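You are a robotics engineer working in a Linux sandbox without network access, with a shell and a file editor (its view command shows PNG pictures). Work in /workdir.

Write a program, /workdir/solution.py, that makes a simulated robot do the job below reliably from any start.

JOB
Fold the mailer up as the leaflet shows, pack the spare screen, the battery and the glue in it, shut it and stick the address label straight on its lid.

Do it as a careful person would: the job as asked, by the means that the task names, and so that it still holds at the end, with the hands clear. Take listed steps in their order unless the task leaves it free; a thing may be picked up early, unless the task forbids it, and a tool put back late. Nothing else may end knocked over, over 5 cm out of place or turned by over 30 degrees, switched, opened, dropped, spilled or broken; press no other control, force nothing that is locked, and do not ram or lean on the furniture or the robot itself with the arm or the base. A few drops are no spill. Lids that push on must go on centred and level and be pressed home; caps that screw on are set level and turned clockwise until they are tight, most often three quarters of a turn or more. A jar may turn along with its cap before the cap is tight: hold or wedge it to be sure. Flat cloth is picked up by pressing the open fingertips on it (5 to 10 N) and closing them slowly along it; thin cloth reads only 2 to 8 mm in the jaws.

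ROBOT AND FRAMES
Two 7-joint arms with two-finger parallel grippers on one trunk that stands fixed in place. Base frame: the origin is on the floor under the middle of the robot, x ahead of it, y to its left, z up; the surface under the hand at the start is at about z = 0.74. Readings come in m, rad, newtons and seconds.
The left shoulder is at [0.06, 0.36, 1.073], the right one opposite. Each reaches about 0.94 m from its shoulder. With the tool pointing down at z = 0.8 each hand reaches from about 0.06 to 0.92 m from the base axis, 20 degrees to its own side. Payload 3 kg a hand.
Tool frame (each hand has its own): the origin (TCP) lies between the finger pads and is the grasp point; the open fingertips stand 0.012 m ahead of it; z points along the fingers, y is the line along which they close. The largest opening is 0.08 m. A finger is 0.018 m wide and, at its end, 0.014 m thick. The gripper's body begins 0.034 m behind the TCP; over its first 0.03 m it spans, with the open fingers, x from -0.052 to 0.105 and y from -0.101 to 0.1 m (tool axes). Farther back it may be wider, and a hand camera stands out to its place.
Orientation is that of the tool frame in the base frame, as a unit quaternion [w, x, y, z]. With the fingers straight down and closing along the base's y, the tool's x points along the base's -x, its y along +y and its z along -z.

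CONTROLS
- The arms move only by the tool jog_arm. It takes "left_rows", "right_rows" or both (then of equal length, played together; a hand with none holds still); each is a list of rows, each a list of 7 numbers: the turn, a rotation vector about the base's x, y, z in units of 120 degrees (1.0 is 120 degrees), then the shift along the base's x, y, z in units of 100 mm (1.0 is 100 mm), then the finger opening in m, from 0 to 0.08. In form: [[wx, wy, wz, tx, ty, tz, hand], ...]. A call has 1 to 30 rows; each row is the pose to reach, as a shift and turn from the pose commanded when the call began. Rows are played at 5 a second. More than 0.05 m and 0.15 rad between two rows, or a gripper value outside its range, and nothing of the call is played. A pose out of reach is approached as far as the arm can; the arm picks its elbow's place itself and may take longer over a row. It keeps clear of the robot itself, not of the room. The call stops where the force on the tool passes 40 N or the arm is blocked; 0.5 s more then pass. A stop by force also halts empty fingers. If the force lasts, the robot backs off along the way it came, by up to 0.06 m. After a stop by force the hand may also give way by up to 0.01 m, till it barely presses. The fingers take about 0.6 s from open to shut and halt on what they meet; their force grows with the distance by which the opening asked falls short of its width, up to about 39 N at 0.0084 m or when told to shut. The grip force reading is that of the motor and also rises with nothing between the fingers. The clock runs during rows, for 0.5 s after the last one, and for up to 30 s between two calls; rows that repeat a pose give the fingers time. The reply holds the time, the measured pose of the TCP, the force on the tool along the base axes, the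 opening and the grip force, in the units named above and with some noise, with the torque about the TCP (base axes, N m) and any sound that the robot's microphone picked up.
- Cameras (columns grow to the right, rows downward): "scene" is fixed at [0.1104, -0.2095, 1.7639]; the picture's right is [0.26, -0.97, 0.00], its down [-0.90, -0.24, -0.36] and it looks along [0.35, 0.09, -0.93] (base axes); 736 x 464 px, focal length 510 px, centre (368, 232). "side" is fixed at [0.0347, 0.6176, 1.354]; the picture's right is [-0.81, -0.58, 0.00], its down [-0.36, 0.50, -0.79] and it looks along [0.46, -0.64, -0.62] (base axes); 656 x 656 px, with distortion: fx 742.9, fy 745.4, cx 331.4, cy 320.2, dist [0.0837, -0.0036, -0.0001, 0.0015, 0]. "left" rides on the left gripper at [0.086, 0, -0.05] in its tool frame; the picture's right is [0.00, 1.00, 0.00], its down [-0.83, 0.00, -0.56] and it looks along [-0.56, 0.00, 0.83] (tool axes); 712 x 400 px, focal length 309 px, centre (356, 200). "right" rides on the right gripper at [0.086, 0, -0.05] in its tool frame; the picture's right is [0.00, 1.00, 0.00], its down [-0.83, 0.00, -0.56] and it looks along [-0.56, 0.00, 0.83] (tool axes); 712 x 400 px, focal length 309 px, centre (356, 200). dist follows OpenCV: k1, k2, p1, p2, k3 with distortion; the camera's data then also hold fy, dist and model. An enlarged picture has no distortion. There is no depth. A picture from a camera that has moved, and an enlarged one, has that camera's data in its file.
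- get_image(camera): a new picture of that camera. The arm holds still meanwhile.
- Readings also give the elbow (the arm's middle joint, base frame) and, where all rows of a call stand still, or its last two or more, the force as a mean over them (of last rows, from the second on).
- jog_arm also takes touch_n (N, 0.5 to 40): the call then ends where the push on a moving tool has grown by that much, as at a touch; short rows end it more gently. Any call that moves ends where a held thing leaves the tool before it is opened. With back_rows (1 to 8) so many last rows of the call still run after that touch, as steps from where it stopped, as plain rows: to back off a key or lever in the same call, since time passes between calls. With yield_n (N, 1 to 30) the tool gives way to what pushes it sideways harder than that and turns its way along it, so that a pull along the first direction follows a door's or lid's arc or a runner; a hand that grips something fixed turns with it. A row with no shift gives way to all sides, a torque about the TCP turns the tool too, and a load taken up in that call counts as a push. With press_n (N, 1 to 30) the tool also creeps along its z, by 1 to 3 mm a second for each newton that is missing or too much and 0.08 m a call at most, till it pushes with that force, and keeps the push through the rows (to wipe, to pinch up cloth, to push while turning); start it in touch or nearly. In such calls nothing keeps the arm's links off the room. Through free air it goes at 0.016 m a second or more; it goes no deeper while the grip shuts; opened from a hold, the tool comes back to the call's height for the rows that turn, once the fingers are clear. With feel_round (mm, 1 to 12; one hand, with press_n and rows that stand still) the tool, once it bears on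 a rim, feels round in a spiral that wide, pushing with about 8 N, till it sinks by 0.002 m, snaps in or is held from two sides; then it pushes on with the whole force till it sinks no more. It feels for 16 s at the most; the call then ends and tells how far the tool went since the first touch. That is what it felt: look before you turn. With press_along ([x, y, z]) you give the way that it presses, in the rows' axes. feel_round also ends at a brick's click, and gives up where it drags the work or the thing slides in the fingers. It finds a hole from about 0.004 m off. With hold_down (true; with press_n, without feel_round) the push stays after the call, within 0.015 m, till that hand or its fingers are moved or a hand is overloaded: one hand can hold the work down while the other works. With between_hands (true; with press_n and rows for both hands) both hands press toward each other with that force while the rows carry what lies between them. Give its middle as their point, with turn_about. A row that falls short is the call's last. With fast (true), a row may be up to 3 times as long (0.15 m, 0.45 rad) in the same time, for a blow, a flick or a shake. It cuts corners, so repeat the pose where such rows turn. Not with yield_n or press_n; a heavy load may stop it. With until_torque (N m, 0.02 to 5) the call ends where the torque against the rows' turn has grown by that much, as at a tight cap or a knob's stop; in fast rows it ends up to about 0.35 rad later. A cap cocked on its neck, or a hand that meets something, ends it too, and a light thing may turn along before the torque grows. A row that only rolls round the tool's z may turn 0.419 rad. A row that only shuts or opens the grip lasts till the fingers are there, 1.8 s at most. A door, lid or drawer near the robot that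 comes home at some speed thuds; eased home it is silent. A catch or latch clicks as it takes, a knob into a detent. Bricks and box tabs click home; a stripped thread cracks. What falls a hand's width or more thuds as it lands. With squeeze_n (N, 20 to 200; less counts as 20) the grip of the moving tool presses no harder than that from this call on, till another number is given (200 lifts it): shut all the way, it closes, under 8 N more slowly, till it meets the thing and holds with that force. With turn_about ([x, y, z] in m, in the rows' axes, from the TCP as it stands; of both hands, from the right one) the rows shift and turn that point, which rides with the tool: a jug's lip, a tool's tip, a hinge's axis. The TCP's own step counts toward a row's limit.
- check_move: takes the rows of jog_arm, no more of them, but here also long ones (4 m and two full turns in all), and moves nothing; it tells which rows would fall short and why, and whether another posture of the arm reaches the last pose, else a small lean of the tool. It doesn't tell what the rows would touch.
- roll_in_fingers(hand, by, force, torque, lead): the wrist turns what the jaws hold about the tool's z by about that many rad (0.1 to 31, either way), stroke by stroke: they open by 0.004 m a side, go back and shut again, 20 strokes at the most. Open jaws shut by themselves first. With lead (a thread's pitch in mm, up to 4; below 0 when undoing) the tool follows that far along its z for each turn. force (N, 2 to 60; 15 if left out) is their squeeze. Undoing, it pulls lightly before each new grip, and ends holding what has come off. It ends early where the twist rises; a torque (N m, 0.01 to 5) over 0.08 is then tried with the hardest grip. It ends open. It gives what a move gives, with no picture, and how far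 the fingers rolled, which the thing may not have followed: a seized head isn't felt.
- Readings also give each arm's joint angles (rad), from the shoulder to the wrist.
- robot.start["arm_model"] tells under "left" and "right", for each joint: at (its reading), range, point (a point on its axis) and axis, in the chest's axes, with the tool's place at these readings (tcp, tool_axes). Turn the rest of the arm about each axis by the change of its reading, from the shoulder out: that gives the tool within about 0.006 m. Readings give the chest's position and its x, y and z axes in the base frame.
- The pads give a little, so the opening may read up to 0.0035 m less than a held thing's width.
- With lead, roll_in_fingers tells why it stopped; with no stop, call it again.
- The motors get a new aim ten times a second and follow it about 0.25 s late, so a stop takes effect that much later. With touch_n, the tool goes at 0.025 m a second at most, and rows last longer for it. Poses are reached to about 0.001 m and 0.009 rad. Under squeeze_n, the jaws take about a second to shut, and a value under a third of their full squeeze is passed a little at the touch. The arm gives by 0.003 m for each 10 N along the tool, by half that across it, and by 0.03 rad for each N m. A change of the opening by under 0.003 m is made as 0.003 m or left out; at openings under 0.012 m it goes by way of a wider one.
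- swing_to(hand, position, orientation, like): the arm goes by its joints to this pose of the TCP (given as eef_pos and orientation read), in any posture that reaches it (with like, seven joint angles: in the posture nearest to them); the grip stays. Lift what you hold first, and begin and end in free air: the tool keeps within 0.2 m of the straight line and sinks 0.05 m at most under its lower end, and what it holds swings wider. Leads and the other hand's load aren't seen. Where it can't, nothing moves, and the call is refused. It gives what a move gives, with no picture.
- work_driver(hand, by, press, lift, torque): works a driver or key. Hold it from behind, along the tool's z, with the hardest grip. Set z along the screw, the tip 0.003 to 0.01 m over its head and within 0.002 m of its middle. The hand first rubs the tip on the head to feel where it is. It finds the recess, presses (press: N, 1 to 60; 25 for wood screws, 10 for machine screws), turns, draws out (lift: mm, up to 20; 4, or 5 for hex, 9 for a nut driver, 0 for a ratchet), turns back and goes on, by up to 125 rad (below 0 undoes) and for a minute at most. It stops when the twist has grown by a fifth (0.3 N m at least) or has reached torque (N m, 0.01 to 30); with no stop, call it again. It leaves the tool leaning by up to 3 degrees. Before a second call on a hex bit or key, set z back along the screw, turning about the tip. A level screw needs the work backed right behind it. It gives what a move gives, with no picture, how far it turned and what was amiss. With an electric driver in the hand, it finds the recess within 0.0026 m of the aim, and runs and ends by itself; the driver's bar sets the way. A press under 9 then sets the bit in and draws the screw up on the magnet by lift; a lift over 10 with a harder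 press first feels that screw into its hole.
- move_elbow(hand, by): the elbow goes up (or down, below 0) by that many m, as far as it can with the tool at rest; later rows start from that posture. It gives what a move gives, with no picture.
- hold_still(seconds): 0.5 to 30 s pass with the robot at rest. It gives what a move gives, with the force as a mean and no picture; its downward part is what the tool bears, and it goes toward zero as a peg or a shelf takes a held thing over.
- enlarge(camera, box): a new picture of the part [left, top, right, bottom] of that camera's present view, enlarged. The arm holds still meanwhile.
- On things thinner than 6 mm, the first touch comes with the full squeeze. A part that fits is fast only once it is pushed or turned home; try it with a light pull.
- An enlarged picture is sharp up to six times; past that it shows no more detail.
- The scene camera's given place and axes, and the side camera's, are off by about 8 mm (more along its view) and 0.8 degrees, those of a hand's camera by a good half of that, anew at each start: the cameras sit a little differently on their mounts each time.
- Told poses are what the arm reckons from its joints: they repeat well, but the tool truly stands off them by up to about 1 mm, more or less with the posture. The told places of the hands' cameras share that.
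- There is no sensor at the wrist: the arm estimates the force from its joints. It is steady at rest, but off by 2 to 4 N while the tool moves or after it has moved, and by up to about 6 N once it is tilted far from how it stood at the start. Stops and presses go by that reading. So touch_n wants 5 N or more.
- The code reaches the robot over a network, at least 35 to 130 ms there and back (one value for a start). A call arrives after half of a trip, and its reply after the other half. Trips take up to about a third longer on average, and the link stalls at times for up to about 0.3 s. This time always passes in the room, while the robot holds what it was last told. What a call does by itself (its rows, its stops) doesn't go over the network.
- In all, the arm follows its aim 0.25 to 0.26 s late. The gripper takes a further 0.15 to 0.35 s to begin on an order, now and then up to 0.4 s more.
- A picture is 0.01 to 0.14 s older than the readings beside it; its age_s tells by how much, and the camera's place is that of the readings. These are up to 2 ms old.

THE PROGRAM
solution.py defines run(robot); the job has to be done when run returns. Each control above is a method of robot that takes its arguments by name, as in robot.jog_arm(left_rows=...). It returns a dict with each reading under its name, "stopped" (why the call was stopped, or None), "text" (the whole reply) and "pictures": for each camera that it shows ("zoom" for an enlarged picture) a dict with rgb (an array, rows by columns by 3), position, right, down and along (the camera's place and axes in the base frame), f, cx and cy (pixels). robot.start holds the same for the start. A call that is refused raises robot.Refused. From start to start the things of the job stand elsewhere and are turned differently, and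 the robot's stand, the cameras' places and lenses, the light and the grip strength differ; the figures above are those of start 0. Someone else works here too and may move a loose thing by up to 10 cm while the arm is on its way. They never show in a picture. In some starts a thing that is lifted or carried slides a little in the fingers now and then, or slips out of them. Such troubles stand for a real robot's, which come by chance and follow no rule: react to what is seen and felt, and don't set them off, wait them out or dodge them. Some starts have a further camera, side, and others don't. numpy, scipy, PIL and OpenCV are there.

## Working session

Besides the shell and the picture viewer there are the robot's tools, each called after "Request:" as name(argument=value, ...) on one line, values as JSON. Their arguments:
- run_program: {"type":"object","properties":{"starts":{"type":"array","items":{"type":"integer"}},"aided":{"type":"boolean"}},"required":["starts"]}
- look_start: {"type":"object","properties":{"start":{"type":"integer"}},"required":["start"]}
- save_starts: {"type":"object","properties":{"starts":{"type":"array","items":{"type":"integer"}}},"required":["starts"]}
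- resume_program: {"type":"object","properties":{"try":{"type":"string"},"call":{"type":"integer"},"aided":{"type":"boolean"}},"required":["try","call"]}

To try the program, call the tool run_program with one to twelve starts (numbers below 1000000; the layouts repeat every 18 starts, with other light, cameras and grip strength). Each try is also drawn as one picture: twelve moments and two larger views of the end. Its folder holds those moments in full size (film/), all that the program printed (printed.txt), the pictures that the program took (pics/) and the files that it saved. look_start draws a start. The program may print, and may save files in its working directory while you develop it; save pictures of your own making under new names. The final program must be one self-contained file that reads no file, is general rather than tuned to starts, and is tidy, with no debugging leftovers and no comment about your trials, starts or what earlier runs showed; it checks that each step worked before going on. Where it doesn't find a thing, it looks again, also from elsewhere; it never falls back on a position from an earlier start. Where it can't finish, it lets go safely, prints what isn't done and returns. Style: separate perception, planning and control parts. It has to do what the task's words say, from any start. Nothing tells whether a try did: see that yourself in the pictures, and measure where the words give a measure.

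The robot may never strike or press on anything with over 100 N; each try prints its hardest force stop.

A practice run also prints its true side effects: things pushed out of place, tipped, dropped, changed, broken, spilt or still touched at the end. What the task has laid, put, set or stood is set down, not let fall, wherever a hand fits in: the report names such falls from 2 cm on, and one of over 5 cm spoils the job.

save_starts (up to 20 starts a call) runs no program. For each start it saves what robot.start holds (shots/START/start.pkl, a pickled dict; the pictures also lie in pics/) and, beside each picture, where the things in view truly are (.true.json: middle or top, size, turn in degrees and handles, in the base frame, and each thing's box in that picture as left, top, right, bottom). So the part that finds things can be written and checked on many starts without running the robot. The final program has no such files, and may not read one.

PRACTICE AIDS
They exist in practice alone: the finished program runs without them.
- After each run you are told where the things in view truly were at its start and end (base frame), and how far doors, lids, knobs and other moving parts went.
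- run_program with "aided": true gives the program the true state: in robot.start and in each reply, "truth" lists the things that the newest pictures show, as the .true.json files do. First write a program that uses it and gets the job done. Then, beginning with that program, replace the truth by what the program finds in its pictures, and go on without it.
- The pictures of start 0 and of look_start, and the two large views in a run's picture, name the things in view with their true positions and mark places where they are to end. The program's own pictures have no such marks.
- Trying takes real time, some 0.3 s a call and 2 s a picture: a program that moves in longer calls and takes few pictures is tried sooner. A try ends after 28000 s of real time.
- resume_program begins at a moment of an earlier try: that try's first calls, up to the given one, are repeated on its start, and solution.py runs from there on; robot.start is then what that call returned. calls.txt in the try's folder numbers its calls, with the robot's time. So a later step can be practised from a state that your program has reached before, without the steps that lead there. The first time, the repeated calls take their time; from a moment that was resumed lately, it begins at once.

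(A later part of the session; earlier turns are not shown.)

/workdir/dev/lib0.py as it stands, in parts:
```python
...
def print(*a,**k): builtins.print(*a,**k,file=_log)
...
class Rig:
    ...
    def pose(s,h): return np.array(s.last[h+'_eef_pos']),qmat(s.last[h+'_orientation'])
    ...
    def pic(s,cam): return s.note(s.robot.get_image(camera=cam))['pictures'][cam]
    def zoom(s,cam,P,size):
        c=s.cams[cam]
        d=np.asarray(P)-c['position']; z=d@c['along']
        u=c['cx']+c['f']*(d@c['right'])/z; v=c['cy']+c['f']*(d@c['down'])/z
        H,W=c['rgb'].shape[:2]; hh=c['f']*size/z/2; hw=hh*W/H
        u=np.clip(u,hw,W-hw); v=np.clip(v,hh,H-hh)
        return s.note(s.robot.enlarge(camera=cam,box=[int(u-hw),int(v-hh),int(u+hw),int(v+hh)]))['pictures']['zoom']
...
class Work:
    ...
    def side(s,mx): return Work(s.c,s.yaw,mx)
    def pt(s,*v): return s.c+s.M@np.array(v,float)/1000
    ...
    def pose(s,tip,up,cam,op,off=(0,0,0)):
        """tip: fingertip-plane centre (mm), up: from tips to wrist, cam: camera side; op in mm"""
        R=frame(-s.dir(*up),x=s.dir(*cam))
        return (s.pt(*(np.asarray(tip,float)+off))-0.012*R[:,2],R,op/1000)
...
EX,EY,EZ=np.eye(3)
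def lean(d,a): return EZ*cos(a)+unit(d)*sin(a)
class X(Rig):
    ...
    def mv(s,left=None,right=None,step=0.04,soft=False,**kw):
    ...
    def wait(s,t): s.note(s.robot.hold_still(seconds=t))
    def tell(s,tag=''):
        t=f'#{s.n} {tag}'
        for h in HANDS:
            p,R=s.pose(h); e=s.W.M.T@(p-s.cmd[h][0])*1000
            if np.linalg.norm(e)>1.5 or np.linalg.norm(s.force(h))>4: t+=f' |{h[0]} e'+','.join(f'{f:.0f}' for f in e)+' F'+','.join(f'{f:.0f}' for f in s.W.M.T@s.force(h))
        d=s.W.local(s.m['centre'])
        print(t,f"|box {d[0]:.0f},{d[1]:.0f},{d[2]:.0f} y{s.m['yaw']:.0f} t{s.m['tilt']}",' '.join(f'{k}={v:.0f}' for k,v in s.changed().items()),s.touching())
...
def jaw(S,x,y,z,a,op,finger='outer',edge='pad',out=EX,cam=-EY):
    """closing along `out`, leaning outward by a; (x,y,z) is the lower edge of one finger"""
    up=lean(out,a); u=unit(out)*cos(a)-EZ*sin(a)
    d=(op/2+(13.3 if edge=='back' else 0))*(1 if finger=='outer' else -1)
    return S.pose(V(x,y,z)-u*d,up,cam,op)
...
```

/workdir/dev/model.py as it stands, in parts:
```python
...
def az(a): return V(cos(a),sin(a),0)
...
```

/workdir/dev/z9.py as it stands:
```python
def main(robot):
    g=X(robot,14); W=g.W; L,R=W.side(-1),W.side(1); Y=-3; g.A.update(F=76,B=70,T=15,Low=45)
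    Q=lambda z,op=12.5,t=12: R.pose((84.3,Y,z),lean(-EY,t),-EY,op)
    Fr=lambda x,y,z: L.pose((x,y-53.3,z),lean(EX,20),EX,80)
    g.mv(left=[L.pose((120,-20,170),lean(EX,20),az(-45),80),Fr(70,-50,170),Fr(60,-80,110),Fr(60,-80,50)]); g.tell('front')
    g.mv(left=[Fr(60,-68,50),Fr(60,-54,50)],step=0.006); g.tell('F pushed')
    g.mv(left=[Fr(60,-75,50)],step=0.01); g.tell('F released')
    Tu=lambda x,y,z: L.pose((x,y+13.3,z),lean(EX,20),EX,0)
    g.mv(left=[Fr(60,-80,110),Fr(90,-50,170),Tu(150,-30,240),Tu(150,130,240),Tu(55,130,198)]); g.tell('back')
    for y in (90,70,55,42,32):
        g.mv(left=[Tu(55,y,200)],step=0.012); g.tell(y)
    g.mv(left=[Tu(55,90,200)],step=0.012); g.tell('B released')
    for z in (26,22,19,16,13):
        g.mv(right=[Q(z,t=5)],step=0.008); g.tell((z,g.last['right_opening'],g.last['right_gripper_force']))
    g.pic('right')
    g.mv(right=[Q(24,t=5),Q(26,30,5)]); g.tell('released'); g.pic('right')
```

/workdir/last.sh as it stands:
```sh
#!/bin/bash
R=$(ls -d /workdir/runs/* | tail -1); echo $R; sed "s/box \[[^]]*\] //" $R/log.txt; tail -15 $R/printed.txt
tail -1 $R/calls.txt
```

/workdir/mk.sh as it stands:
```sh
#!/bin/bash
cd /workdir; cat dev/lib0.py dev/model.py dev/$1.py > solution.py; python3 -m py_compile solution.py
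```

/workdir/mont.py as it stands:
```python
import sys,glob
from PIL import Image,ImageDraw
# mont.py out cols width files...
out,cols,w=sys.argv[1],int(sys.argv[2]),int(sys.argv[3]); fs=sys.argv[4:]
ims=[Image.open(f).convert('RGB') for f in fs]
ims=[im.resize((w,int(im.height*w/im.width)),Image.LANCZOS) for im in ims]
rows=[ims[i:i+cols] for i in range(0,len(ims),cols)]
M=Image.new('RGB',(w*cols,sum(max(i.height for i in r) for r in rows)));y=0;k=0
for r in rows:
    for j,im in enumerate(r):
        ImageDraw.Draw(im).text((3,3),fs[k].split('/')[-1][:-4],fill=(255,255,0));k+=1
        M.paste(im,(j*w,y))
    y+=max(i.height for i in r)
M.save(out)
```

Request:
resume_program(try="070_start14", call=110, aided=true)

```text
start 14: the program ran to its end; ended at 327 s after 4 calls; force stops 0; side effects: order mailer right side is still touched; order mailer right inner is still touched; picture: runs/072_start14/film.png
truly, at the start (base frame, m): mailer middle [0.449, 0.106, 0.741], turned -86.0 degrees; spare screen middle [0.583, 0.398, 0.748], turned -55.0 degrees; mailer inside top [0.453, 0.106, 0.743], turned -86.0 degrees; battery middle [0.48, 0.523, 0.748], turned -6.0 degrees; glue middle [0.7, 0.265, 0.749], turned -145.0 degrees; address label middle [0.588, -0.326, 0.815], turned -82.0 degrees; mailer left inner wall middle [0.435, 0.297, 0.741], turned to -0.0 degrees (shut 90.0, open 0.0); label feeder middle [0.628, -0.32, 0.777], turned -82.0 degrees; mailer right lid wing middle [0.616, 0.017, 0.741], turned to 0.0 degrees (shut 90.0, open 0.0); mailer left wall top middle [0.437, 0.262, 0.741], turned to -0.0 degrees (shut 90.0, open 0.0); mailer right back ear middle [0.536, 0.005, 0.741], turned to 0.0 degrees (shut 90.0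, open 0.0); mailer left outer wall middle [0.44, 0.226, 0.741], turned to -0.0 degrees (shut 90.0, open 0.0); mailer right inner wall middle [0.463, -0.086, 0.741], turned to -0.0 degrees (shut 90.0, open 0.0); mailer left back ear middle [0.521, 0.217, 0.741], turned to 0.0 degrees (shut 90.0, open 0.0); mailer right wall top middle [0.46, -0.051, 0.741], turned to -0.0 degrees (shut 90.0, open 0.0); mailer right outer wall middle [0.457, -0.015, 0.741], turned to -0.0 degrees (shut 90.0, open 0.0)
truly, at the end (base frame, m): mailer middle [0.455, 0.074, 0.742], turned -86.0 degrees; spare screen middle [0.583, 0.398, 0.748], turned -55.0 degrees; mailer inside top [0.459, 0.075, 0.743], turned -86.0 degrees; battery middle [0.48, 0.523, 0.748], turned -6.0 degrees; glue middle [0.7, 0.265, 0.749], turned -145.0 degrees; address label middle [0.588, -0.326, 0.815], turned -82.0 degrees; mailer right inner wall middle [0.46, -0.004, 0.779], turned to 120.3 degrees (shut 90.0, open 0.0); mailer right outer wall middle [0.461, -0.013, 0.774], turned to 90.4 degrees (shut 90.0, open 0.0); mailer right wall top middle [0.461, -0.01, 0.809], turned to 53.3 degrees (shut 90.0, open 0.0); mailer right front ear middle [0.424, -0.013, 0.777], turned to 89.9 degrees (shut 90.0, open 0.0); mailer right back ear middle [0.501, -0.008, 0.778], turned to 90.0 degrees (shut 90.0, open 0.0); mailer left front ear middle [0.412, 0.161, 0.777], turned to 76.9 degrees (shut 90.0, open 0.0); mailer front wall middle [0.398, 0.07, 0.773], turned to 74.6 degrees (shut 90.0, open 0.0); mailer back wall middle [0.515, 0.079, 0.772], turned to 69.3 degrees (shut 90.0, open 0.0); mailer right lid wing middle [0.55, -0.02, 0.846], turned to 0.0 degrees (shut 90.0, open 0.0); mailer left outer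 wall middle [0.447, 0.186, 0.764], turned to 43.2 degrees (shut 90.0, open 0.0)
truly, parts that move: mailer left inner wall turns from 90 (shut) to 0 (open) degrees: -0 at the start, -0 to 61 on the way, 45.8 at the end; mailer right lid wing turns from 90 (shut) to 0 (open) degrees: 0 at the start, 0 to 0 on the way, 0 at the end; mailer left wall top turns from 90 (shut) to 0 (open) degrees: -0 at the start, -0 to 4.4 on the way, 1.4 at the end; mailer right back ear turns from 90 (shut) to 0 (open) degrees: 0 at the start, 0 to 90.1 on the way, 90 at the end; mailer left outer wall turns from 90 (shut) to 0 (open) degrees: -0 at the start, -0 to 86.5 on the way, 43.2 at the end; mailer right inner wall turns from 90 (shut) to 0 (open) degrees: -0 at the start, -0 to 132.8 on the way, 120.3 at the end; mailer left back ear turns from 90 (shut) to 0 (open) degrees: 0 at the start, 0 to 87.9 on the way, 87.2 at the end; mailer right wall top turns from 90 (shut) to 0 (open) degrees: -0 at the start, -0 to 53.3 on the way, 53.3 at the end
```

```bash
cd /workdir; ./last.sh; python3 mont.py /tmp/m.png 2 700 $(ls -d runs/* | tail -1)/pics/*.png
```

```text
/workdir/runs/072_start14
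#2 front |box 0,0,2 y-86 t0 Riw=120 Row=90 Rtop=53 Rfe=90 Rbe=90 F=75 Liw=46 B=69 T=15 Low=45 Lfe=77 [r Row:-1 Rtop:-1 Riw:1 slab/Riw:1 slab/Rtop:1] [arms blade/blade:10]
STOP 3 stopped in row 3 (left hand): the arm was blocked (arm near the other arm); the commanded pose is now the measured one
#3 ABORT |box 0,1,2 y-86 t0 Low=43 [l F:-0] [r Row:-1 Rtop:-1 Riw:1 slab/Rtop:1 slab/Riw:1] [arms blade/blade:6]
114 326.8 s enlarge
```

```bash
cd /workdir; tail -5 runs/072*/calls.txt; sed -i 's/Fr=lambda x,y,z: L.pose((x,y-53.3,z),lean(EX,20),EX,80)/Fr=lambda x,y,z: L.pose((x,y-53.3,z),lean(EX,38),EX,80)/; s/Tu=lambda x,y,z: L.pose((x,y+13.3,z),lean(EX,20),EX,0)/Tu=lambda x,y,z: L.pose((x,y+13.3,z),lean(EX,40),EX,0)/; s/g.mv(left=\[L.pose((120,-20,170),lean(EX,20),az(-45),80),Fr(70,-50,170),Fr(60,-80,110),Fr(60,-80,50)\])/g.mv(left=[Fr(60,-80,50)])/; s/Fr(60,-80,110),Fr(90,-50,170),Tu(150,-30,240),Tu(150,130,240)/Fr(60,-70,110),Fr(70,-10,170),Tu(130,0,200),Tu(150,130,220)/' dev/z9.py; ./mk.sh z9
```

```text
110 318.5 s jog_arm
111 319.8 s hold_still
112 325.6 s jog_arm
113 326.7 s jog_arm
114 326.8 s enlarge
```

Request:
resume_program(try="072_start14", call=112, aided=true)

```text
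start 14: the program ran to its end; ended at 346 s after 19 calls; force stops 0; side effects: order mailer right inner is still touched; order mailer right roll is still touched; picture: runs/073_start14/film.png
truly, at the start (base frame, m): mailer middle [0.449, 0.106, 0.741], turned -86.0 degrees; spare screen middle [0.583, 0.398, 0.748], turned -55.0 degrees; mailer inside top [0.453, 0.106, 0.743], turned -86.0 degrees; battery middle [0.48, 0.523, 0.748], turned -6.0 degrees; glue middle [0.7, 0.265, 0.749], turned -145.0 degrees; address label middle [0.588, -0.326, 0.815], turned -82.0 degrees; mailer left inner wall middle [0.435, 0.297, 0.741], turned to -0.0 degrees (shut 90.0, open 0.0); label feeder middle [0.628, -0.32, 0.777], turned -82.0 degrees; mailer right lid wing middle [0.616, 0.017, 0.741], turned to 0.0 degrees (shut 90.0, open 0.0); mailer left wall top middle [0.437, 0.262, 0.741], turned to -0.0 degrees (shut 90.0, open 0.0); mailer right back ear middle [0.536, 0.005, 0.741], turned to 0.0 degrees (shut 90.0, open 0.0); mailer left outer wall middle [0.44, 0.226, 0.741], turned to -0.0 degrees (shut 90.0, open 0.0); mailer right inner wall middle [0.463, -0.086, 0.741], turned to -0.0 degrees (shut 90.0, open 0.0); mailer left back ear middle [0.521, 0.217, 0.741], turned to 0.0 degrees (shut 90.0, open 0.0); mailer right wall top middle [0.46, -0.051, 0.741], turned to -0.0 degrees (shut 90.0, open 0.0); mailer right outer wall middle [0.457, -0.015, 0.741], turned to -0.0 degrees (shut 90.0, open 0.0)
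truly, at the end (base frame, m): mailer middle [0.456, 0.071, 0.741], turned -86.0 degrees; spare screen middle [0.583, 0.398, 0.748], turned -55.0 degrees; mailer inside top [0.46, 0.071, 0.743], turned -86.0 degrees; battery middle [0.48, 0.523, 0.748], turned -6.0 degrees; glue middle [0.7, 0.265, 0.749], turned -145.0 degrees; address label middle [0.588, -0.326, 0.815], turned -82.0 degrees; mailer right inner wall middle [0.461, -0.002, 0.781], turned to 111.6 degrees (shut 90.0, open 0.0); mailer right outer wall middle [0.462, -0.018, 0.774], turned to 89.4 degrees (shut 90.0, open 0.0); mailer right wall top middle [0.462, -0.015, 0.809], turned to 48.6 degrees (shut 90.0, open 0.0); mailer right front ear middle [0.425, -0.017, 0.777], turned to 89.2 degrees (shut 90.0, open 0.0); mailer right back ear middle [0.499, -0.012, 0.777], turned to 89.2 degrees (shut 90.0, open 0.0); mailer tuck flap middle [0.54, 0.077, 0.925], turned to 15.0 degrees (shut 90.0, open 0.0); mailer front wall middle [0.398, 0.067, 0.773], turned to 74.8 degrees (shut 90.0, open 0.0); mailer back wall middle [0.514, 0.075, 0.773], turned to 73.5 degrees (shut 90.0, open 0.0); mailer left lid wing middle [0.525, 0.177, 0.85], turned to 0.1 degrees (shut 90.0, open 0.0); mailer right lid wing middle [0.54, -0.024, 0.85], turned to 0.0 degrees (shut 90.0, open 0.0)
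truly, parts that move: mailer left inner wall turns from 90 (shut) to 0 (open) degrees: -0 at the start, -0 to 61 on the way, 45.8 at the end; mailer right lid wing turns from 90 (shut) to 0 (open) degrees: 0 at the start, 0 to 0 on the way, 0 at the end; mailer left wall top turns from 90 (shut) to 0 (open) degrees: -0 at the start, -0 to 4.4 on the way, 1.4 at the end; mailer right back ear turns from 90 (shut) to 0 (open) degrees: 0 at the start, 0 to 90.1 on the way, 89.2 at the end; mailer left outer wall turns from 90 (shut) to 0 (open) degrees: -0 at the start, -0 to 86.5 on the way, 42.8 at the end; mailer right inner wall turns from 90 (shut) to 0 (open) degrees: -0 at the start, -0 to 132.8 on the way, 111.6 at the end; mailer left back ear turns from 90 (shut) to 0 (open) degrees: 0 at the start, 0 to 87.9 on the way, 87.2 at the end; mailer right wall top turns from 90 (shut) to 0 (open) degrees: -0 at the start, -0 to 58.2 on the way, 48.6 at the end
```

```bash
cd /workdir; ./last.sh; python3 mont.py /tmp/m.png 2 700 $(ls -d runs/* | tail -1)/pics/*.png
```

```text
/workdir/runs/073_start14
#2 front |box 0,1,2 y-86 t0 Riw=120 Row=90 Rtop=53 Rfe=90 Rbe=90 F=75 Lfe=77 B=69 T=15 Low=45 [r Row:-1 Rtop:-0 Riw:0 slab/Rtop:1 slab/Riw:1]
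#3 F pushed |l e-0,-1,1 F-4,-3,4 |box 1,10,1 y-92 t0 Low=43 [l F:-2] [r Row:-1 Riw:0 Rtop:0 slab/Rtop:1 slab/Riw:1]
#4 F released |box -1,6,2 y-89 t0  [r Riw:-0 Row:0 Rtop:1 slab/Riw:2 slab/Rtop:2]
#5 back |box -1,1,2 y-86 t0  [r Riw:-1 Row:0 Rtop:0 slab/Rtop:1 slab/Riw:2]
#6 90 |box -1,0,2 y-85 t0 B=73 [l T:-10] [r Riw:-0 Row:0 Rtop:0 slab/Rtop:2 slab/Riw:2]
#7 70 |box -0,-1,2 y-84 t0 T=17 [l T:-9] [r Row:-1 Rtop:-1 Riw:0 slab/Riw:2 slab/Rtop:2]
#8 55 |box -0,-3,2 y-83 t1 T=19 [l T:-4] [r Row:-1 Rtop:-1 Riw:0 slab/Rtop:2 slab/Riw:2]
#9 42 |l e-0,-0,0 F-3,-0,2 |box -1,-5,3 y-81 t1  [r Riw:-1 Row:-0 Rtop:-0 slab/Rtop:2 slab/Riw:2]
#10 32 |l e-0,-0,1 F-3,-1,3 |box -2,-8,3 y-80 t1 Rtop=55 [r Riw:-1 Row:-0 Rtop:-0]
#11 B released |box -0,-2,2 y-84 t0 T=15 [l T:-6] [r Rtop:-1 Row:-1 Riw:0 slab/Rtop:2 slab/Riw:2]
#12 (26, 0.0129, 2.4) |box 1,1,1 y-86 t0 Rtop=54 [l T:-9] [r slab/Rtop:-0 slab/Riw:-0 Riw:-0 Row:-0 Rtop:0]
#13 (22, 0.0129, 1.9) |r e0,0,4 F3,-3,12 |box 1,1,1 y-86 t0  [l T:-9] [r slab/Rtop:-1 slab/Riw:-1 Riw:-0 Row:-0 Rtop:0]
#14 (19, 0.0129, 3.0) |r e-0,0,7 F4,-6,19 |box 1,1,1 y-86 t0  [l T:-9] [r slab/Rtop:-1 slab/Riw:-1 Row:-0 Riw:-0 Rtop:0]
#15 (16, 0.0133, 3.8) |r e-0,0,10 F6,-7,26 |box 1,1,1 y-86 t0 Riw=118 Rtop=56 [l T:-9] [r slab/Rtop:-1 slab/Riw:-1 Row:-0 Riw:-0 Rtop:0]
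#16 (13, 0.0133, 4.0) |r e-0,0,13 F6,-7,34 |box 1,1,1 y-86 t0 Riw=116 Rtop=58 [l T:-9] [r slab/Rtop:-1 slab/Riw:-1 Row:-0 Rtop:-0 Riw:0]
#18 released |r e-0,1,1 F-0,0,5 |box 3,2,1 y-86 t0 Riw=112 Rtop=49 [l T:-8] [r slab/Riw:-1 slab/Rtop:-1 Riw:-0]
131 346.4 s get_image
```

```bash
cd /workdir; cat > dev/z9.py <<'EOF'
def main(robot):
    g=X(robot,14); W=g.W; L,R=W.side(-1),W.side(1); Y=-3; g.A.update(F=78,B=70,T=15)
    P=lambda S,x,z,a,op: jaw(S,x,Y,z,a,op)
    g.cmd['right']=list(P(R,90.5,30,10,30)); op=10
    for q in ((90.3,29,0,op),(90.3,29,0,op),(90.3,25,0,op),(90.3,21,0,op),(90.3,18,0,op),(90.3,15,0,op),(90.3,12,0,op)):
        g.mv(right=[P(R,*q)],step=0.008); g.wait(1); g.tell((q,g.last['right_opening'],g.last['right_gripper_force']))
    g.pic('right')
    g.mv(right=[P(R,90.5,26,0,op),P(R,100,30,0,30)]); g.tell('released'); g.pic('right')
EOF
./mk.sh z9
```

```text
(no output)
```

Request:
resume_program(try="066_start14", call=107, aided=true)

```text
start 14: the program ran to its end; ended at 335 s after 19 calls; force stops 0; side effects: order mailer right side is still touched; order mailer right inner is still touched; order mailer left inner is still touched; picture: runs/074_start14/film.png
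truly, at the start (base frame, m): mailer middle [0.449, 0.106, 0.741], turned -86.0 degrees; spare screen middle [0.583, 0.398, 0.748], turned -55.0 degrees; mailer inside top [0.453, 0.106, 0.743], turned -86.0 degrees; battery middle [0.48, 0.523, 0.748], turned -6.0 degrees; glue middle [0.7, 0.265, 0.749], turned -145.0 degrees; address label middle [0.588, -0.326, 0.815], turned -82.0 degrees; mailer left inner wall middle [0.435, 0.297, 0.741], turned to -0.0 degrees (shut 90.0, open 0.0); label feeder middle [0.628, -0.32, 0.777], turned -82.0 degrees; mailer right lid wing middle [0.616, 0.017, 0.741], turned to 0.0 degrees (shut 90.0, open 0.0); mailer left wall top middle [0.437, 0.262, 0.741], turned to -0.0 degrees (shut 90.0, open 0.0); mailer right back ear middle [0.536, 0.005, 0.741], turned to 0.0 degrees (shut 90.0, open 0.0); mailer left outer wall middle [0.44, 0.226, 0.741], turned to -0.0 degrees (shut 90.0, open 0.0); mailer right inner wall middle [0.463, -0.086, 0.741], turned to -0.0 degrees (shut 90.0, open 0.0); mailer left back ear middle [0.521, 0.217, 0.741], turned to 0.0 degrees (shut 90.0, open 0.0); mailer right wall top middle [0.46, -0.051, 0.741], turned to -0.0 degrees (shut 90.0, open 0.0); mailer right outer wall middle [0.457, -0.015, 0.741], turned to -0.0 degrees (shut 90.0, open 0.0)
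truly, at the end (base frame, m): mailer middle [0.457, 0.065, 0.742], turned -86.0 degrees; spare screen middle [0.583, 0.398, 0.748], turned -55.0 degrees; mailer inside top [0.461, 0.066, 0.743], turned -86.0 degrees; battery middle [0.48, 0.523, 0.748], turned -6.0 degrees; glue middle [0.7, 0.265, 0.749], turned -145.0 degrees; address label middle [0.588, -0.326, 0.815], turned -82.0 degrees; mailer right inner wall middle [0.462, -0.004, 0.784], turned to 108.0 degrees (shut 90.0, open 0.0); mailer left wall top middle [0.45, 0.168, 0.809], turned to 5.1 degrees (shut 90.0, open 0.0); mailer right outer wall middle [0.463, -0.023, 0.774], turned to 88.9 degrees (shut 90.0, open 0.0); mailer left inner wall middle [0.452, 0.141, 0.829], turned to 64.9 degrees (shut 90.0, open 0.0); mailer right wall top middle [0.463, -0.021, 0.809], turned to 44.7 degrees (shut 90.0, open 0.0); mailer right front ear middle [0.427, -0.022, 0.777], turned to 89.1 degrees (shut 90.0, open 0.0); mailer right back ear middle [0.503, -0.017, 0.778], turned to 89.0 degrees (shut 90.0, open 0.0); mailer left outer wall middle [0.45, 0.16, 0.773], turned to 78.0 degrees (shut 90.0, open 0.0); mailer left front ear middle [0.415, 0.149, 0.777], turned to 85.3 degrees (shut 90.0, open 0.0); mailer left back ear middle [0.491, 0.155, 0.778], turned to 84.2 degrees (shut 90.0, open 0.0)
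truly, parts that move: mailer left inner wall turns from 90 (shut) to 0 (open) degrees: -0 at the start, -0 to 64.9 on the way, 64.9 at the end; mailer right lid wing turns from 90 (shut) to 0 (open) degrees: 0 at the start, 0 to 0 on the way, 0 at the end; mailer left wall top turns from 90 (shut) to 0 (open) degrees: -0 at the start, -0 to 5.1 on the way, 5.1 at the end; mailer right back ear turns from 90 (shut) to 0 (open) degrees: 0 at the start, 0 to 90.2 on the way, 89 at the end; mailer left outer wall turns from 90 (shut) to 0 (open) degrees: -0 at the start, -0 to 86.5 on the way, 78 at the end; mailer right inner wall turns from 90 (shut) to 0 (open) degrees: -0 at the start, -0 to 132.8 on the way, 108 at the end; mailer left back ear turns from 90 (shut) to 0 (open) degrees: 0 at the start, 0 to 87.9 on the way, 84.2 at the end; mailer right wall top turns from 90 (shut) to 0 (open) degrees: -0 at the start, -0 to 58.7 on the way, 44.7 at the end
```

```bash
cd /workdir; ./last.sh; python3 mont.py /tmp/m.png 2 700 $(ls -d runs/* | tail -1)/pics/*.png
```

```text
/workdir/runs/074_start14
#3 ((90.3, 29, 0, 10), 0.0099, 10.3) |box 1,1,1 y-86 t0 Riw=123 Ltop=4 Row=90 Rtop=55 Liw=61 Rfe=90 Low=85 Rbe=90 Lfe=88 Lbe=87 F=76 B=71 T=15 [l Low:0 Liw:1] [r Row:-0 Riw:-0 Rtop:-0]
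STOP 4 stopped in row 1 (right hand): the held thing left the tool; the commanded pose is now the measured one
#6 ((90.3, 29, 0, 10), 0.0129, 1.7) |box 2,1,2 y-86 t0 Riw=119 Low=84 [l Low:0 Liw:1] [r Row:-0 Rtop:-0 Riw:0]
#8 ((90.3, 25, 0, 10), 0.0095, 4.9) |box 1,1,1 y-86 t0 Rtop=58 [l Low:-0 Liw:1] [r Riw:-0 slab/Rtop:-0 slab/Riw:-0 Row:-0 Rtop:0]
#10 ((90.3, 21, 0, 10), 0.0099, 6.0) |r e0,1,4 F5,-2,10 |box 1,1,1 y-86 t0  [l Low:0 Liw:1] [r slab/Rtop:-0 slab/Riw:-0 Riw:-0 Row:-0 Rtop:0]
#12 ((90.3, 18, 0, 10), 0.0099, 6.5) |r e0,1,7 F5,-6,18 |box 1,1,1 y-86 t0  [l Low:0 Liw:1] [r slab/Rtop:-1 slab/Riw:-1 Row:-0 Riw:-0 Rtop:0]
#14 ((90.3, 15, 0, 10), 0.0099, 6.6) |r e0,1,10 F5,-6,24 |box 1,1,1 y-86 t0  [l Low:0 Liw:1] [r slab/Rtop:-1 slab/Riw:-1 Row:-1 Rtop:0 Riw:0]
#16 ((90.3, 12, 0, 10), 0.0099, 6.6) |r e-0,1,13 F8,-7,32 |box 1,2,1 y-86 t0  [l Low:1 Liw:1] [r Row:-1 slab/Rtop:-1 slab/Riw:-1 Rtop:-0 Riw:0]
#18 released |box 10,1,2 y-86 t0 Riw=108 Row=89 Rtop=45 Liw=65 Low=78 Lfe=85 Lbe=84 [l Liw:1] [r Rtop:-1 Row:-1 Riw:1]
126 334.6 s get_image
```

```bash
cd /workdir; tail -20 runs/074*/calls.txt | tr '\n' ';'; cat > dev/w1.py <<'EOF'
def main(robot):
    g=X(robot,14); W=g.W; L,R=W.side(-1),W.side(1); Y=-3; g.A.update(F=78,B=70,T=15)
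    P=lambda S,x,z,a,op: jaw(S,x,Y,z,a,op)
    g.cams=dict(g.cams); g.cams['right']=g.pic('right'); g.zoom('right',W.pt(85,-25,66),0.035)
    g.mv(left=[P(L,105,46,45,50),P(L,122,44,45,50),P(L,148,43,45,50),P(L,190,50,45,50),P(L,215,70,40,50),P(L,215,150,30,50)],step=0.02)
    g.mv(left=[L.pose((110,-10,150),lean(EX,40),az(-50),80)]); g.tell('look')
    g.cams['left']=g.pic('left'); g.zoom('left',W.pt(82,0,5),0.06); g.zoom('left',W.pt(82,45,62),0.06); g.zoom('left',W.pt(82,-45,62),0.06)
    for t in g.reply['truth']: print(t)
EOF
./mk.sh w1
```

```text
107 312.4 s jog_arm;108 313.7 s hold_still;109 314.7 s jog_arm;110 316.3 s hold_still;111 316.9 s jog_arm;112 318.2 s jog_arm;113 319.8 s hold_still;114 321.3 s jog_arm;115 322.9 s hold_still;116 323.7 s jog_arm;117 325.4 s hold_still;118 326.2 s jog_arm;119 327.8 s hold_still;120 328.7 s jog_arm;121 330.3 s hold_still;122 331.1 s jog_arm;123 332.7 s hold_still;124 332.9 s get_image;125 334.4 s jog_arm;126 334.6 s get_image;
```

Request:
resume_program(try="074_start14", call=117, aided=true)

```text
start 14: the program ran to its end; ended at 332 s after 9 calls; force stops 0; side effects: order mailer right side is still touched; order mailer right inner is still touched; order mailer right roll is still touched; picture: runs/075_start14/film.png
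truly, at the start (base frame, m): mailer middle [0.449, 0.106, 0.741], turned -86.0 degrees; spare screen middle [0.583, 0.398, 0.748], turned -55.0 degrees; mailer inside top [0.453, 0.106, 0.743], turned -86.0 degrees; battery middle [0.48, 0.523, 0.748], turned -6.0 degrees; glue middle [0.7, 0.265, 0.749], turned -145.0 degrees; address label middle [0.588, -0.326, 0.815], turned -82.0 degrees; mailer left inner wall middle [0.435, 0.297, 0.741], turned to -0.0 degrees (shut 90.0, open 0.0); label feeder middle [0.628, -0.32, 0.777], turned -82.0 degrees; mailer right lid wing middle [0.616, 0.017, 0.741], turned to 0.0 degrees (shut 90.0, open 0.0); mailer left wall top middle [0.437, 0.262, 0.741], turned to -0.0 degrees (shut 90.0, open 0.0); mailer right back ear middle [0.536, 0.005, 0.741], turned to 0.0 degrees (shut 90.0, open 0.0); mailer left outer wall middle [0.44, 0.226, 0.741], turned to -0.0 degrees (shut 90.0, open 0.0); mailer right inner wall middle [0.463, -0.086, 0.741], turned to -0.0 degrees (shut 90.0, open 0.0); mailer left back ear middle [0.521, 0.217, 0.741], turned to 0.0 degrees (shut 90.0, open 0.0); mailer right wall top middle [0.46, -0.051, 0.741], turned to -0.0 degrees (shut 90.0, open 0.0); mailer right outer wall middle [0.457, -0.015, 0.741], turned to -0.0 degrees (shut 90.0, open 0.0)
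truly, at the end (base frame, m): mailer middle [0.456, 0.074, 0.741], turned -86.0 degrees; spare screen middle [0.583, 0.398, 0.748], turned -55.0 degrees; mailer inside top [0.46, 0.075, 0.743], turned -86.0 degrees; battery middle [0.48, 0.523, 0.748], turned -6.0 degrees; glue middle [0.7, 0.265, 0.749], turned -145.0 degrees; address label middle [0.588, -0.326, 0.815], turned -82.0 degrees; mailer right inner wall middle [0.462, -0.007, 0.778], turned to 120.3 degrees (shut 90.0, open 0.0); mailer right outer wall middle [0.462, -0.014, 0.774], turned to 90.4 degrees (shut 90.0, open 0.0); mailer right wall top middle [0.462, -0.01, 0.808], turned to 58.0 degrees (shut 90.0, open 0.0); mailer right front ear middle [0.426, -0.013, 0.777], turned to 89.9 degrees (shut 90.0, open 0.0); mailer right back ear middle [0.502, -0.008, 0.778], turned to 90.0 degrees (shut 90.0, open 0.0); mailer left inner wall middle [0.447, 0.214, 0.822], turned to 45.8 degrees (shut 90.0, open 0.0); mailer front wall middle [0.399, 0.07, 0.773], turned to 75.0 degrees (shut 90.0, open 0.0); mailer back wall middle [0.517, 0.079, 0.772], turned to 69.3 degrees (shut 90.0, open 0.0); mailer left wall top middle [0.447, 0.212, 0.788], turned to 1.4 degrees (shut 90.0, open 0.0); mailer left lid wing middle [0.537, 0.181, 0.846], turned to 0.1 degrees (shut 90.0, open 0.0)
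truly, parts that move: mailer left inner wall turns from 90 (shut) to 0 (open) degrees: -0 at the start, -0 to 61.8 on the way, 45.8 at the end; mailer right lid wing turns from 90 (shut) to 0 (open) degrees: 0 at the start, 0 to 0 on the way, 0 at the end; mailer left wall top turns from 90 (shut) to 0 (open) degrees: -0 at the start, -0 to 4.7 on the way, 1.4 at the end; mailer right back ear turns from 90 (shut) to 0 (open) degrees: 0 at the start, 0 to 90.2 on the way, 90 at the end; mailer left outer wall turns from 90 (shut) to 0 (open) degrees: -0 at the start, -0 to 86.5 on the way, 84.5 at the end; mailer right inner wall turns from 90 (shut) to 0 (open) degrees: -0 at the start, -0 to 132.8 on the way, 120.3 at the end; mailer left back ear turns from 90 (shut) to 0 (open) degrees: 0 at the start, 0 to 87.9 on the way, 87.1 at the end; mailer right wall top turns from 90 (shut) to 0 (open) degrees: -0 at the start, -0 to 58.1 on the way, 58 at the end
```

```bash
cd /workdir; ./last.sh | cut -c1-250; python3 mont.py /tmp/m.png 2 700 $(ls -d runs/* | tail -1)/pics/*.png
```

```text
/workdir/runs/075_start14
#5 look |r e-0,0,0 F4,-2,10 |box 0,0,1 y-86 t0 Riw=120 Row=90 Liw=46 Rtop=58 Rfe=90 Rbe=90 Low=84 Lfe=88 Lbe=87 F=75 B=69 T=15 [r Row:-1 slab/Rtop:-0 slab/Riw:-0 Rtop:-0 Riw:0]
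{'name': 'mailer', 'centre': [0.456, 0.074, 0.741], 'size': [0.176, 0.098, 0.003], 'yaw': -86.0, 'tilt': 0, 'foot_top_z': [0.74, 0.743]}
{'name': 'spare screen', 'centre': [0.583, 0.398, 0.748], 'size': [0.132, 0.058, 0.016], 'yaw': -55.0, 'tilt': 0, 'foot_top_z': [0.74, 0.756]}
{'name': 'mailer inside', 'top': [0.46, 0.075, 0.743], 'size': [0.132, 0.071], 'yaw': -86.0}
{'name': 'battery', 'centre': [0.48, 0.523, 0.748], 'size': [0.085, 0.048, 0.016], 'yaw': -6.0, 'tilt': 0, 'foot_top_z': [0.74, 0.756]}
{'name': 'glue', 'centre': [0.7, 0.265, 0.749], 'size': [0.115, 0.024, 0.018], 'yaw': -145.0, 'tilt': 0, 'foot_top_z': [0.74, 0.758]}
{'name': 'address label', 'centre': [0.588, -0.326, 0.815], 'size': [0.06, 0.085, 0.0], 'yaw': -82.0, 'tilt': 0, 'foot_top_z': [0.814, 0.816]}
{'name': 'mailer right inner wall', 'centre': [0.462, -0.007, 0.778], 'handles': [[0.462, -0.006, 0.754]], 'moves': 'turns', 'axis': [-1.0, -0.07, 0.0], 'pivot': [0.462, -0.008, 0.81], 'now': 120.3, 'shut_open': [90.0, 0.0]}
{'name': 'mailer right outer wall', 'centre': [0.462, -0.014, 0.774], 'moves': 'turns', 'axis': [-1.0, -0.07, 0.0], 'pivot': [0.462, -0.014, 0.741], 'now': 90.4, 'shut_open': [90.0, 0.0]}
{'name': 'mailer right wall top', 'centre': [0.462, -0.01, 0.808], 'moves': 'turns', 'axis': [-1.0, -0.07, 0.0], 'pivot': [0.462, -0.013, 0.806], 'now': 58.0, 'shut_open': [90.0, 0.0]}
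{'name': 'mailer right front ear', 'centre': [0.426, -0.013, 0.777], 'handles': [[0.442, -0.012, 0.777]], 'moves': 'turns', 'axis': [-0.26, -0.02, 0.97], 'pivot': [0.405, -0.014, 0.774], 'now': 89.9, 'shut_open': [90.0, 0.0]}
{'name': 'mailer right back ear', 'centre': [0.502, -0.008, 0.778], 'handles': [[0.486, -0.009, 0.78]], 'moves': 'turns', 'axis': [-0.35, -0.02, -0.94], 'pivot': [0.523, -0.006, 0.773], 'now': 90.0, 'shut_open': [90.0, 0.0]}
{'name': 'mailer left inner wall', 'centre': [0.447, 0.214, 0.822], 'handles': [[0.447, 0.214, 0.847]], 'moves': 'turns', 'axis': [1.0, 0.07, 0.0], 'pivot': [0.447, 0.215, 0.791], 'now': 45.8, 'shut_open': [90.0, 0.0]}
{'name': 'mailer front wall', 'centre': [0.399, 0.07, 0.773], 'moves': 'turns', 'axis': [-0.07, 1.0, 0.0], 'pivot': [0.407, 0.071, 0.741], 'now': 75.0, 'shut_open': [90.0, 0.0]}
{'name': 'mailer back wall', 'centre': [0.517, 0.079, 0.772], 'moves': 'turns', 'axis': [0.07, -1.0, 0.0], 'pivot': [0.505, 0.078, 0.741], 'now': 69.3, 'shut_open': [90.0, 0.0]}
{'name': 'mailer left wall top', 'centre': [0.447, 0.212, 0.788], 'moves': 'turns', 'axis': [1.0, 0.07, 0.0], 'pivot': [0.447, 0.21, 0.786], 'now': 1.4, 'shut_open': [90.0, 0.0]}
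{'name': 'mailer left lid wing', 'centre': [0.537, 0.181, 0.846], 'handles': [[0.538, 0.205, 0.855]], 'moves': 'turns', 'axis': [0.34, 0.02, 0.94], 'pivot': [0.538, 0.157, 0.845], 'now': 0.1, 'shut_open': [90.0, 0.0]}
126 332.1 s enlarge
```

View /tmp/m.png

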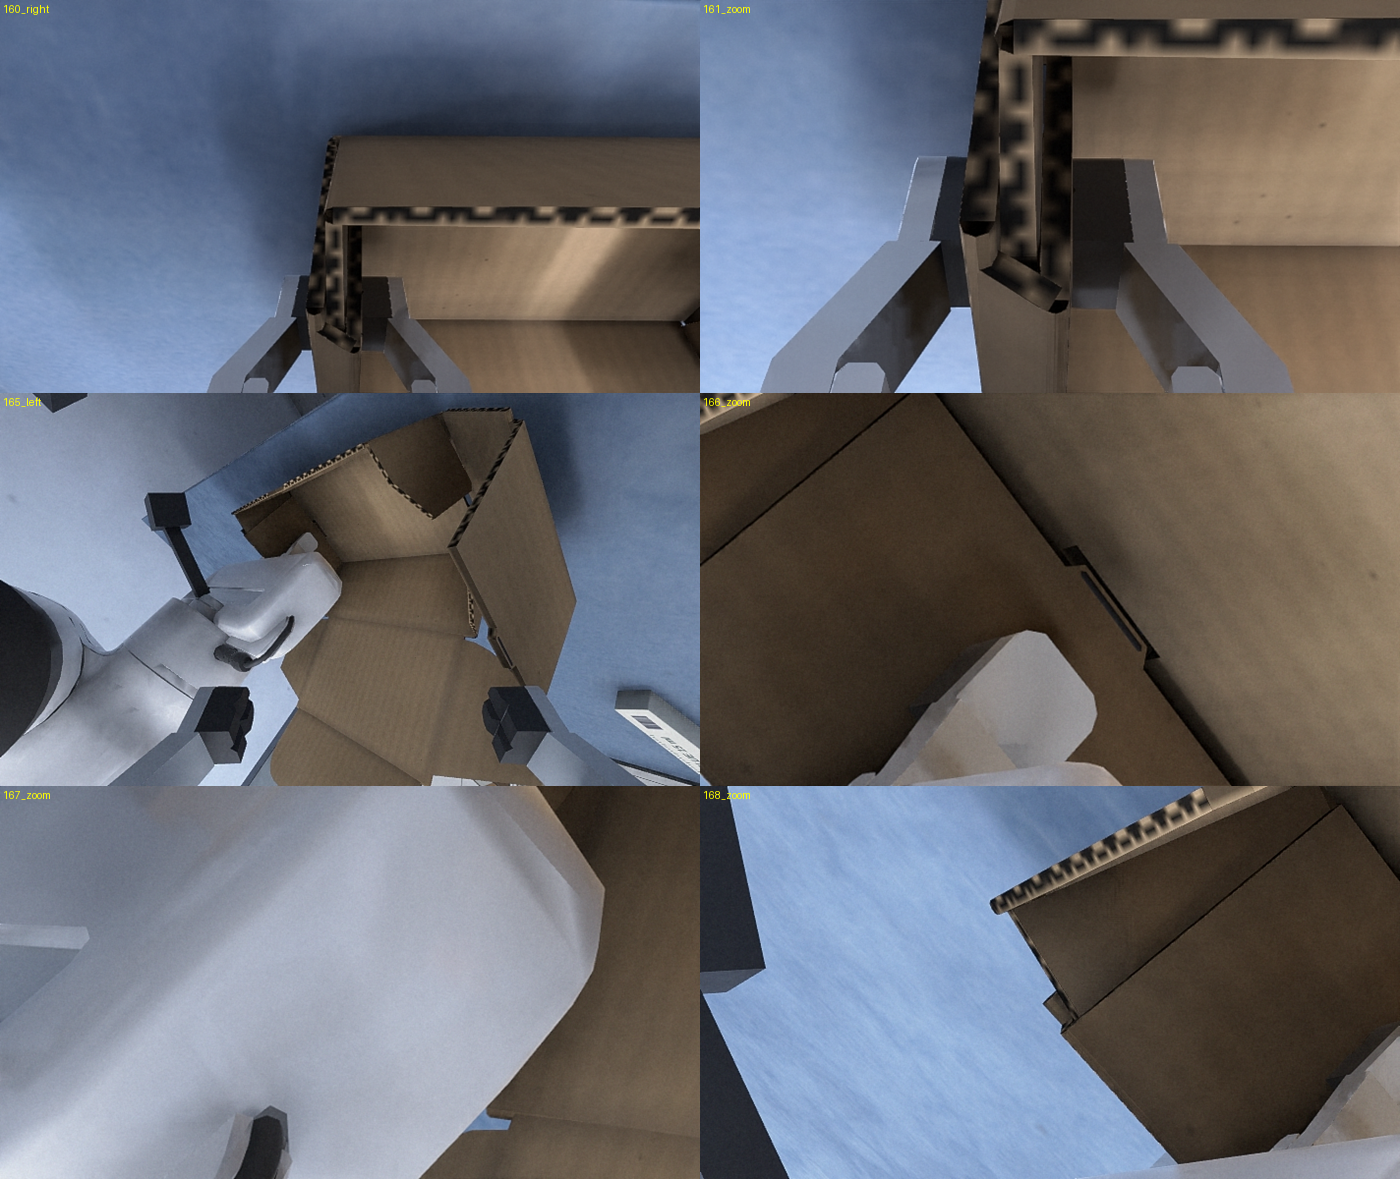

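```bash
cd /workdir; cat > dev/z9.py <<'EOF'
def main(robot):
    g=X(robot,14); W=g.W; L,R=W.side(-1),W.side(1); Y=-3; g.A.update(F=76,B=70,T=15)
    P=lambda S,x,z,a,op: jaw(S,x,Y,z,a,op)
    g.cmd['right']=list(P(R,90.5,32,20,38))
    g.mv(left=[P(L,105,46,45,50),P(L,122,44,45,50),P(L,148,43,45,50),P(L,190,50,45,50),P(L,215,70,40,50),P(L,215,150,20,50)],step=0.02); g.tell('left off'); g.A['Low']=43
    Fr=lambda x,y,z: L.pose((x,y-53.3,z),lean(EX,30),EX,80)
    g.mv(left=[L.pose((120,-20,170),lean(EX,20),az(-45),80),Fr(70,-50,170),Fr(50,-80,110),Fr(50,-80,50)]); g.tell('front')
    for y in (-64,-57,-51):
        g.mv(left=[Fr(50,y,50)],step=0.006); g.tell('F pushed')
    g.mv(left=[Fr(50,-75,50)],step=0.01); g.tell('F released')
    Tu=lambda x,y,z: L.pose((x,y+13.3,z),lean(EX,30),EX,0)
    g.mv(left=[Fr(60,-70,110),Fr(70,-10,170),Tu(130,0,200),Tu(150,130,220),Tu(45,130,198)]); g.tell('back')
    for y in (90,70,55,42):
        g.mv(left=[Tu(45,y,200)],step=0.012); g.tell(y)
    Q=lambda z,op=10,t=8: R.pose((85.3,-12,z),lean(-EY,t),-EY,op)
    g.mv(right=[jaw(R,90.5,-8,30,10,30),Q(30)],step=0.008); g.tell('pinch')
    for z in (26,22,19,16,13):
        g.mv(right=[Q(z)],step=0.008); g.tell((z,g.last['right_opening'],g.last['right_gripper_force']))
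    g.pic('right')
    g.mv(right=[Q(24),Q(26,30)]); g.tell('released'); g.pic('right')
EOF
./mk.sh z9
```

```text
(no output)
```

Request:
resume_program(try="066_start14", call=106, aided=true)

```text
start 14: the program ran to its end; ended at 340 s after 21 calls; force stops 0; side effects: order mailer flap is still touched; order mailer right inner is still touched; order mailer right roll is still touched; picture: runs/076_start14/film.png
truly, at the start (base frame, m): mailer middle [0.449, 0.106, 0.741], turned -86.0 degrees; spare screen middle [0.583, 0.398, 0.748], turned -55.0 degrees; mailer inside top [0.453, 0.106, 0.743], turned -86.0 degrees; battery middle [0.48, 0.523, 0.748], turned -6.0 degrees; glue middle [0.7, 0.265, 0.749], turned -145.0 degrees; address label middle [0.588, -0.326, 0.815], turned -82.0 degrees; mailer left inner wall middle [0.435, 0.297, 0.741], turned to -0.0 degrees (shut 90.0, open 0.0); label feeder middle [0.628, -0.32, 0.777], turned -82.0 degrees; mailer right lid wing middle [0.616, 0.017, 0.741], turned to 0.0 degrees (shut 90.0, open 0.0); mailer left wall top middle [0.437, 0.262, 0.741], turned to -0.0 degrees (shut 90.0, open 0.0); mailer right back ear middle [0.536, 0.005, 0.741], turned to 0.0 degrees (shut 90.0, open 0.0); mailer left outer wall middle [0.44, 0.226, 0.741], turned to -0.0 degrees (shut 90.0, open 0.0); mailer right inner wall middle [0.463, -0.086, 0.741], turned to -0.0 degrees (shut 90.0, open 0.0); mailer left back ear middle [0.521, 0.217, 0.741], turned to 0.0 degrees (shut 90.0, open 0.0); mailer right wall top middle [0.46, -0.051, 0.741], turned to -0.0 degrees (shut 90.0, open 0.0); mailer right outer wall middle [0.457, -0.015, 0.741], turned to -0.0 degrees (shut 90.0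, open 0.0)
truly, at the end (base frame, m): mailer middle [0.444, 0.074, 0.741], turned -84.0 degrees; spare screen middle [0.583, 0.398, 0.748], turned -55.0 degrees; battery middle [0.48, 0.523, 0.748], turned -6.0 degrees; glue middle [0.7, 0.265, 0.749], turned -145.0 degrees; address label middle [0.588, -0.326, 0.815], turned -82.0 degrees; mailer right outer wall middle [0.453, -0.013, 0.774], turned to 90.0 degrees (shut 90.0, open 0.0); mailer right inner wall middle [0.451, 0.0, 0.779], turned to 106.0 degrees (shut 90.0, open 0.0); mailer right front ear middle [0.422, -0.013, 0.774], turned to 89.5 degrees (shut 90.0, open 0.0); mailer right wall top middle [0.453, -0.01, 0.808], turned to 59.7 degrees (shut 90.0, open 0.0); mailer tuck flap middle [0.499, 0.08, 0.929], turned to 15.4 degrees (shut 90.0, open 0.0); mailer front wall middle [0.392, 0.069, 0.774], turned to 85.1 degrees (shut 90.0, open 0.0); mailer right lid wing middle [0.512, -0.02, 0.853], turned to 0.0 degrees (shut 90.0, open 0.0); mailer back wall middle [0.496, 0.08, 0.774], turned to 84.1 degrees (shut 90.0, open 0.0); mailer lid middle [0.502, 0.081, 0.854], turned to 2.5 degrees (shut 90.0, open 0.0); mailer left lid wing middle [0.491, 0.181, 0.853], turned to 0.1 degrees (shut 90.0, open 0.0); mailer left front ear middle [0.404, 0.16, 0.774], turned to 78.1 degrees (shut 90.0, open 0.0)
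truly, parts that move: mailer left inner wall turns from 90 (shut) to 0 (open) degrees: -0 at the start, -0 to 87.3 on the way, 45.7 at the end; mailer right lid wing turns from 90 (shut) to 0 (open) degrees: 0 at the start, 0 to 0 on the way, 0 at the end; mailer left wall top turns from 90 (shut) to 0 (open) degrees: -0 at the start, -0 to 13.7 on the way, 3.8 at the end; mailer right back ear turns from 90 (shut) to 0 (open) degrees: 0 at the start, 0 to 90 on the way, 89.5 at the end; mailer left outer wall turns from 90 (shut) to 0 (open) degrees: -0 at the start, -0 to 87.2 on the way, 41.8 at the end; mailer right inner wall turns from 90 (shut) to 0 (open) degrees: -0 at the start, -0 to 128.2 on the way, 106 at the end; mailer left back ear turns from 90 (shut) to 0 (open) degrees: 0 at the start, 0 to 88.2 on the way, 88.1 at the end; mailer right wall top turns from 90 (shut) to 0 (open) degrees: -0 at the start, -0 to 69.7 on the way, 59.7 at the end
```

```bash
cd /workdir; ./last.sh | cut -c1-250; python3 mont.py /tmp/m.png 2 700 $(ls -d runs/* | tail -1)/pics/*.png
```

```text
/workdir/runs/076_start14
#2 left off |box 0,0,1 y-86 t0 Ltop=4 Riw=126 Row=88 Rtop=8 Liw=46 Rfe=89 Low=87 Rbe=89 Lfe=88 Lbe=88 F=75 B=69 T=15 [r Row:-0 Riw:0]
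#3 front |r e0,-1,0 F3,-1,4 |box 0,0,1 y-86 t0 Low=43 Lfe=77 [r Row:-0 Riw:0] [arms blade/blade:25]
#4 F pushed |l e1,-1,-0 F-3,-2,3 |r e1,-1,0 F3,0,3 |box 0,1,1 y-87 t0 F=81 [l F:-1] [r Row:-0 Riw:0] [arms blade/blade:21]
#5 F pushed |l e0,-0,-0 F-3,-3,3 |box -1,2,1 y-88 t0 Lfe=80 F=86 [l F:-1] [r Row:-0 Riw:0] [arms blade/blade:21]
#6 F pushed |l e1,0,-0 F-3,-2,2 |box -1,3,1 y-88 t0 Lfe=85 F=90 [l F:-1] [r Row:-0 Riw:0] [arms blade/blade:19]
#7 F released |box -1,3,1 y-88 t0 Lfe=81 F=86 [r Row:-0 Riw:0] [arms blade/blade:23]
#8 back |box -1,1,1 y-87 t0  [r Row:-0 Riw:0]
#9 90 |box -1,-1,2 y-86 t0 T=17 LID=7 [l T:-5] [r Row:-0 Riw:0]
#10 70 |l e1,0,-1 F-3,-2,3 |box -0,-3,1 y-84 t0 B=73 LID=9 [l T:-3] [r Row:-1 Riw:0]
#11 55 |box -0,-6,2 y-83 t0 Riw=128 B=80 LID=4 [l T:-2] [r Row:-1 Riw:1]
#12 42 |box -1,-6,1 y-82 t0 B=83 [l T:-2] [r Row:0 Riw:1]
#13 pinch |r e0,-1,1 F6,-5,14 |box 2,-9,1 y-85 t0 Riw=126 Row=90 Rtop=47 [l T:-0] [r Row:-1 Riw:-0 Rtop:-0]
#14 (26, 0.011, 10.2) |r e1,-1,5 F6,-3,15 |box 2,-9,1 y-85 t0 Riw=124 Rtop=52 [l T:-0] [r Row:-1 Rtop:-1 Riw:0]
#15 (22, 0.0106, 6.6) |r e1,-0,5 F6,-2,13 |box 2,-9,1 y-85 t0 Riw=121 Rtop=56 [l T:-0] [r slab/Rtop:-1 slab/Riw:-1 Row:-1 Rtop:-1 Riw:0]
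#16 (19, 0.0106, 7.1) |r e1,-0,8 F7,-3,21 |box 2,-9,1 y-85 t0  [l T:-0] [r slab/Rtop:-1 slab/Riw:-1 Row:-1 Rtop:-1 Riw:0]
#17 (16, 0.011, 8.4) |r e1,-0,11 F7,-4,27 |box 2,-9,2 y-85 t0 Riw=114 Rtop=64 [l T:-0] [r Row:-1 Rtop:-1 slab/Rtop:-1 slab/Riw:-1 Riw:0]
#18 (13, 0.011, 8.7) |r e1,-0,13 F8,-5,33 |box 2,-9,2 y-85 t0 Riw=108 Rtop=70 [l T:-0] [r Row:-1 Rtop:-1 slab/Rtop:-1 slab/Riw:-1 Riw:0 slab/Row:2]
#20 released |r e0,-1,1 F1,1,3 |box 1,-11,1 y-84 t0 Riw=106 Rtop=60 LID=2 [l T:-3] [r slab/Rtop:-1 slab/Riw:-1 Riw:1]
127 339.9 s get_image
```

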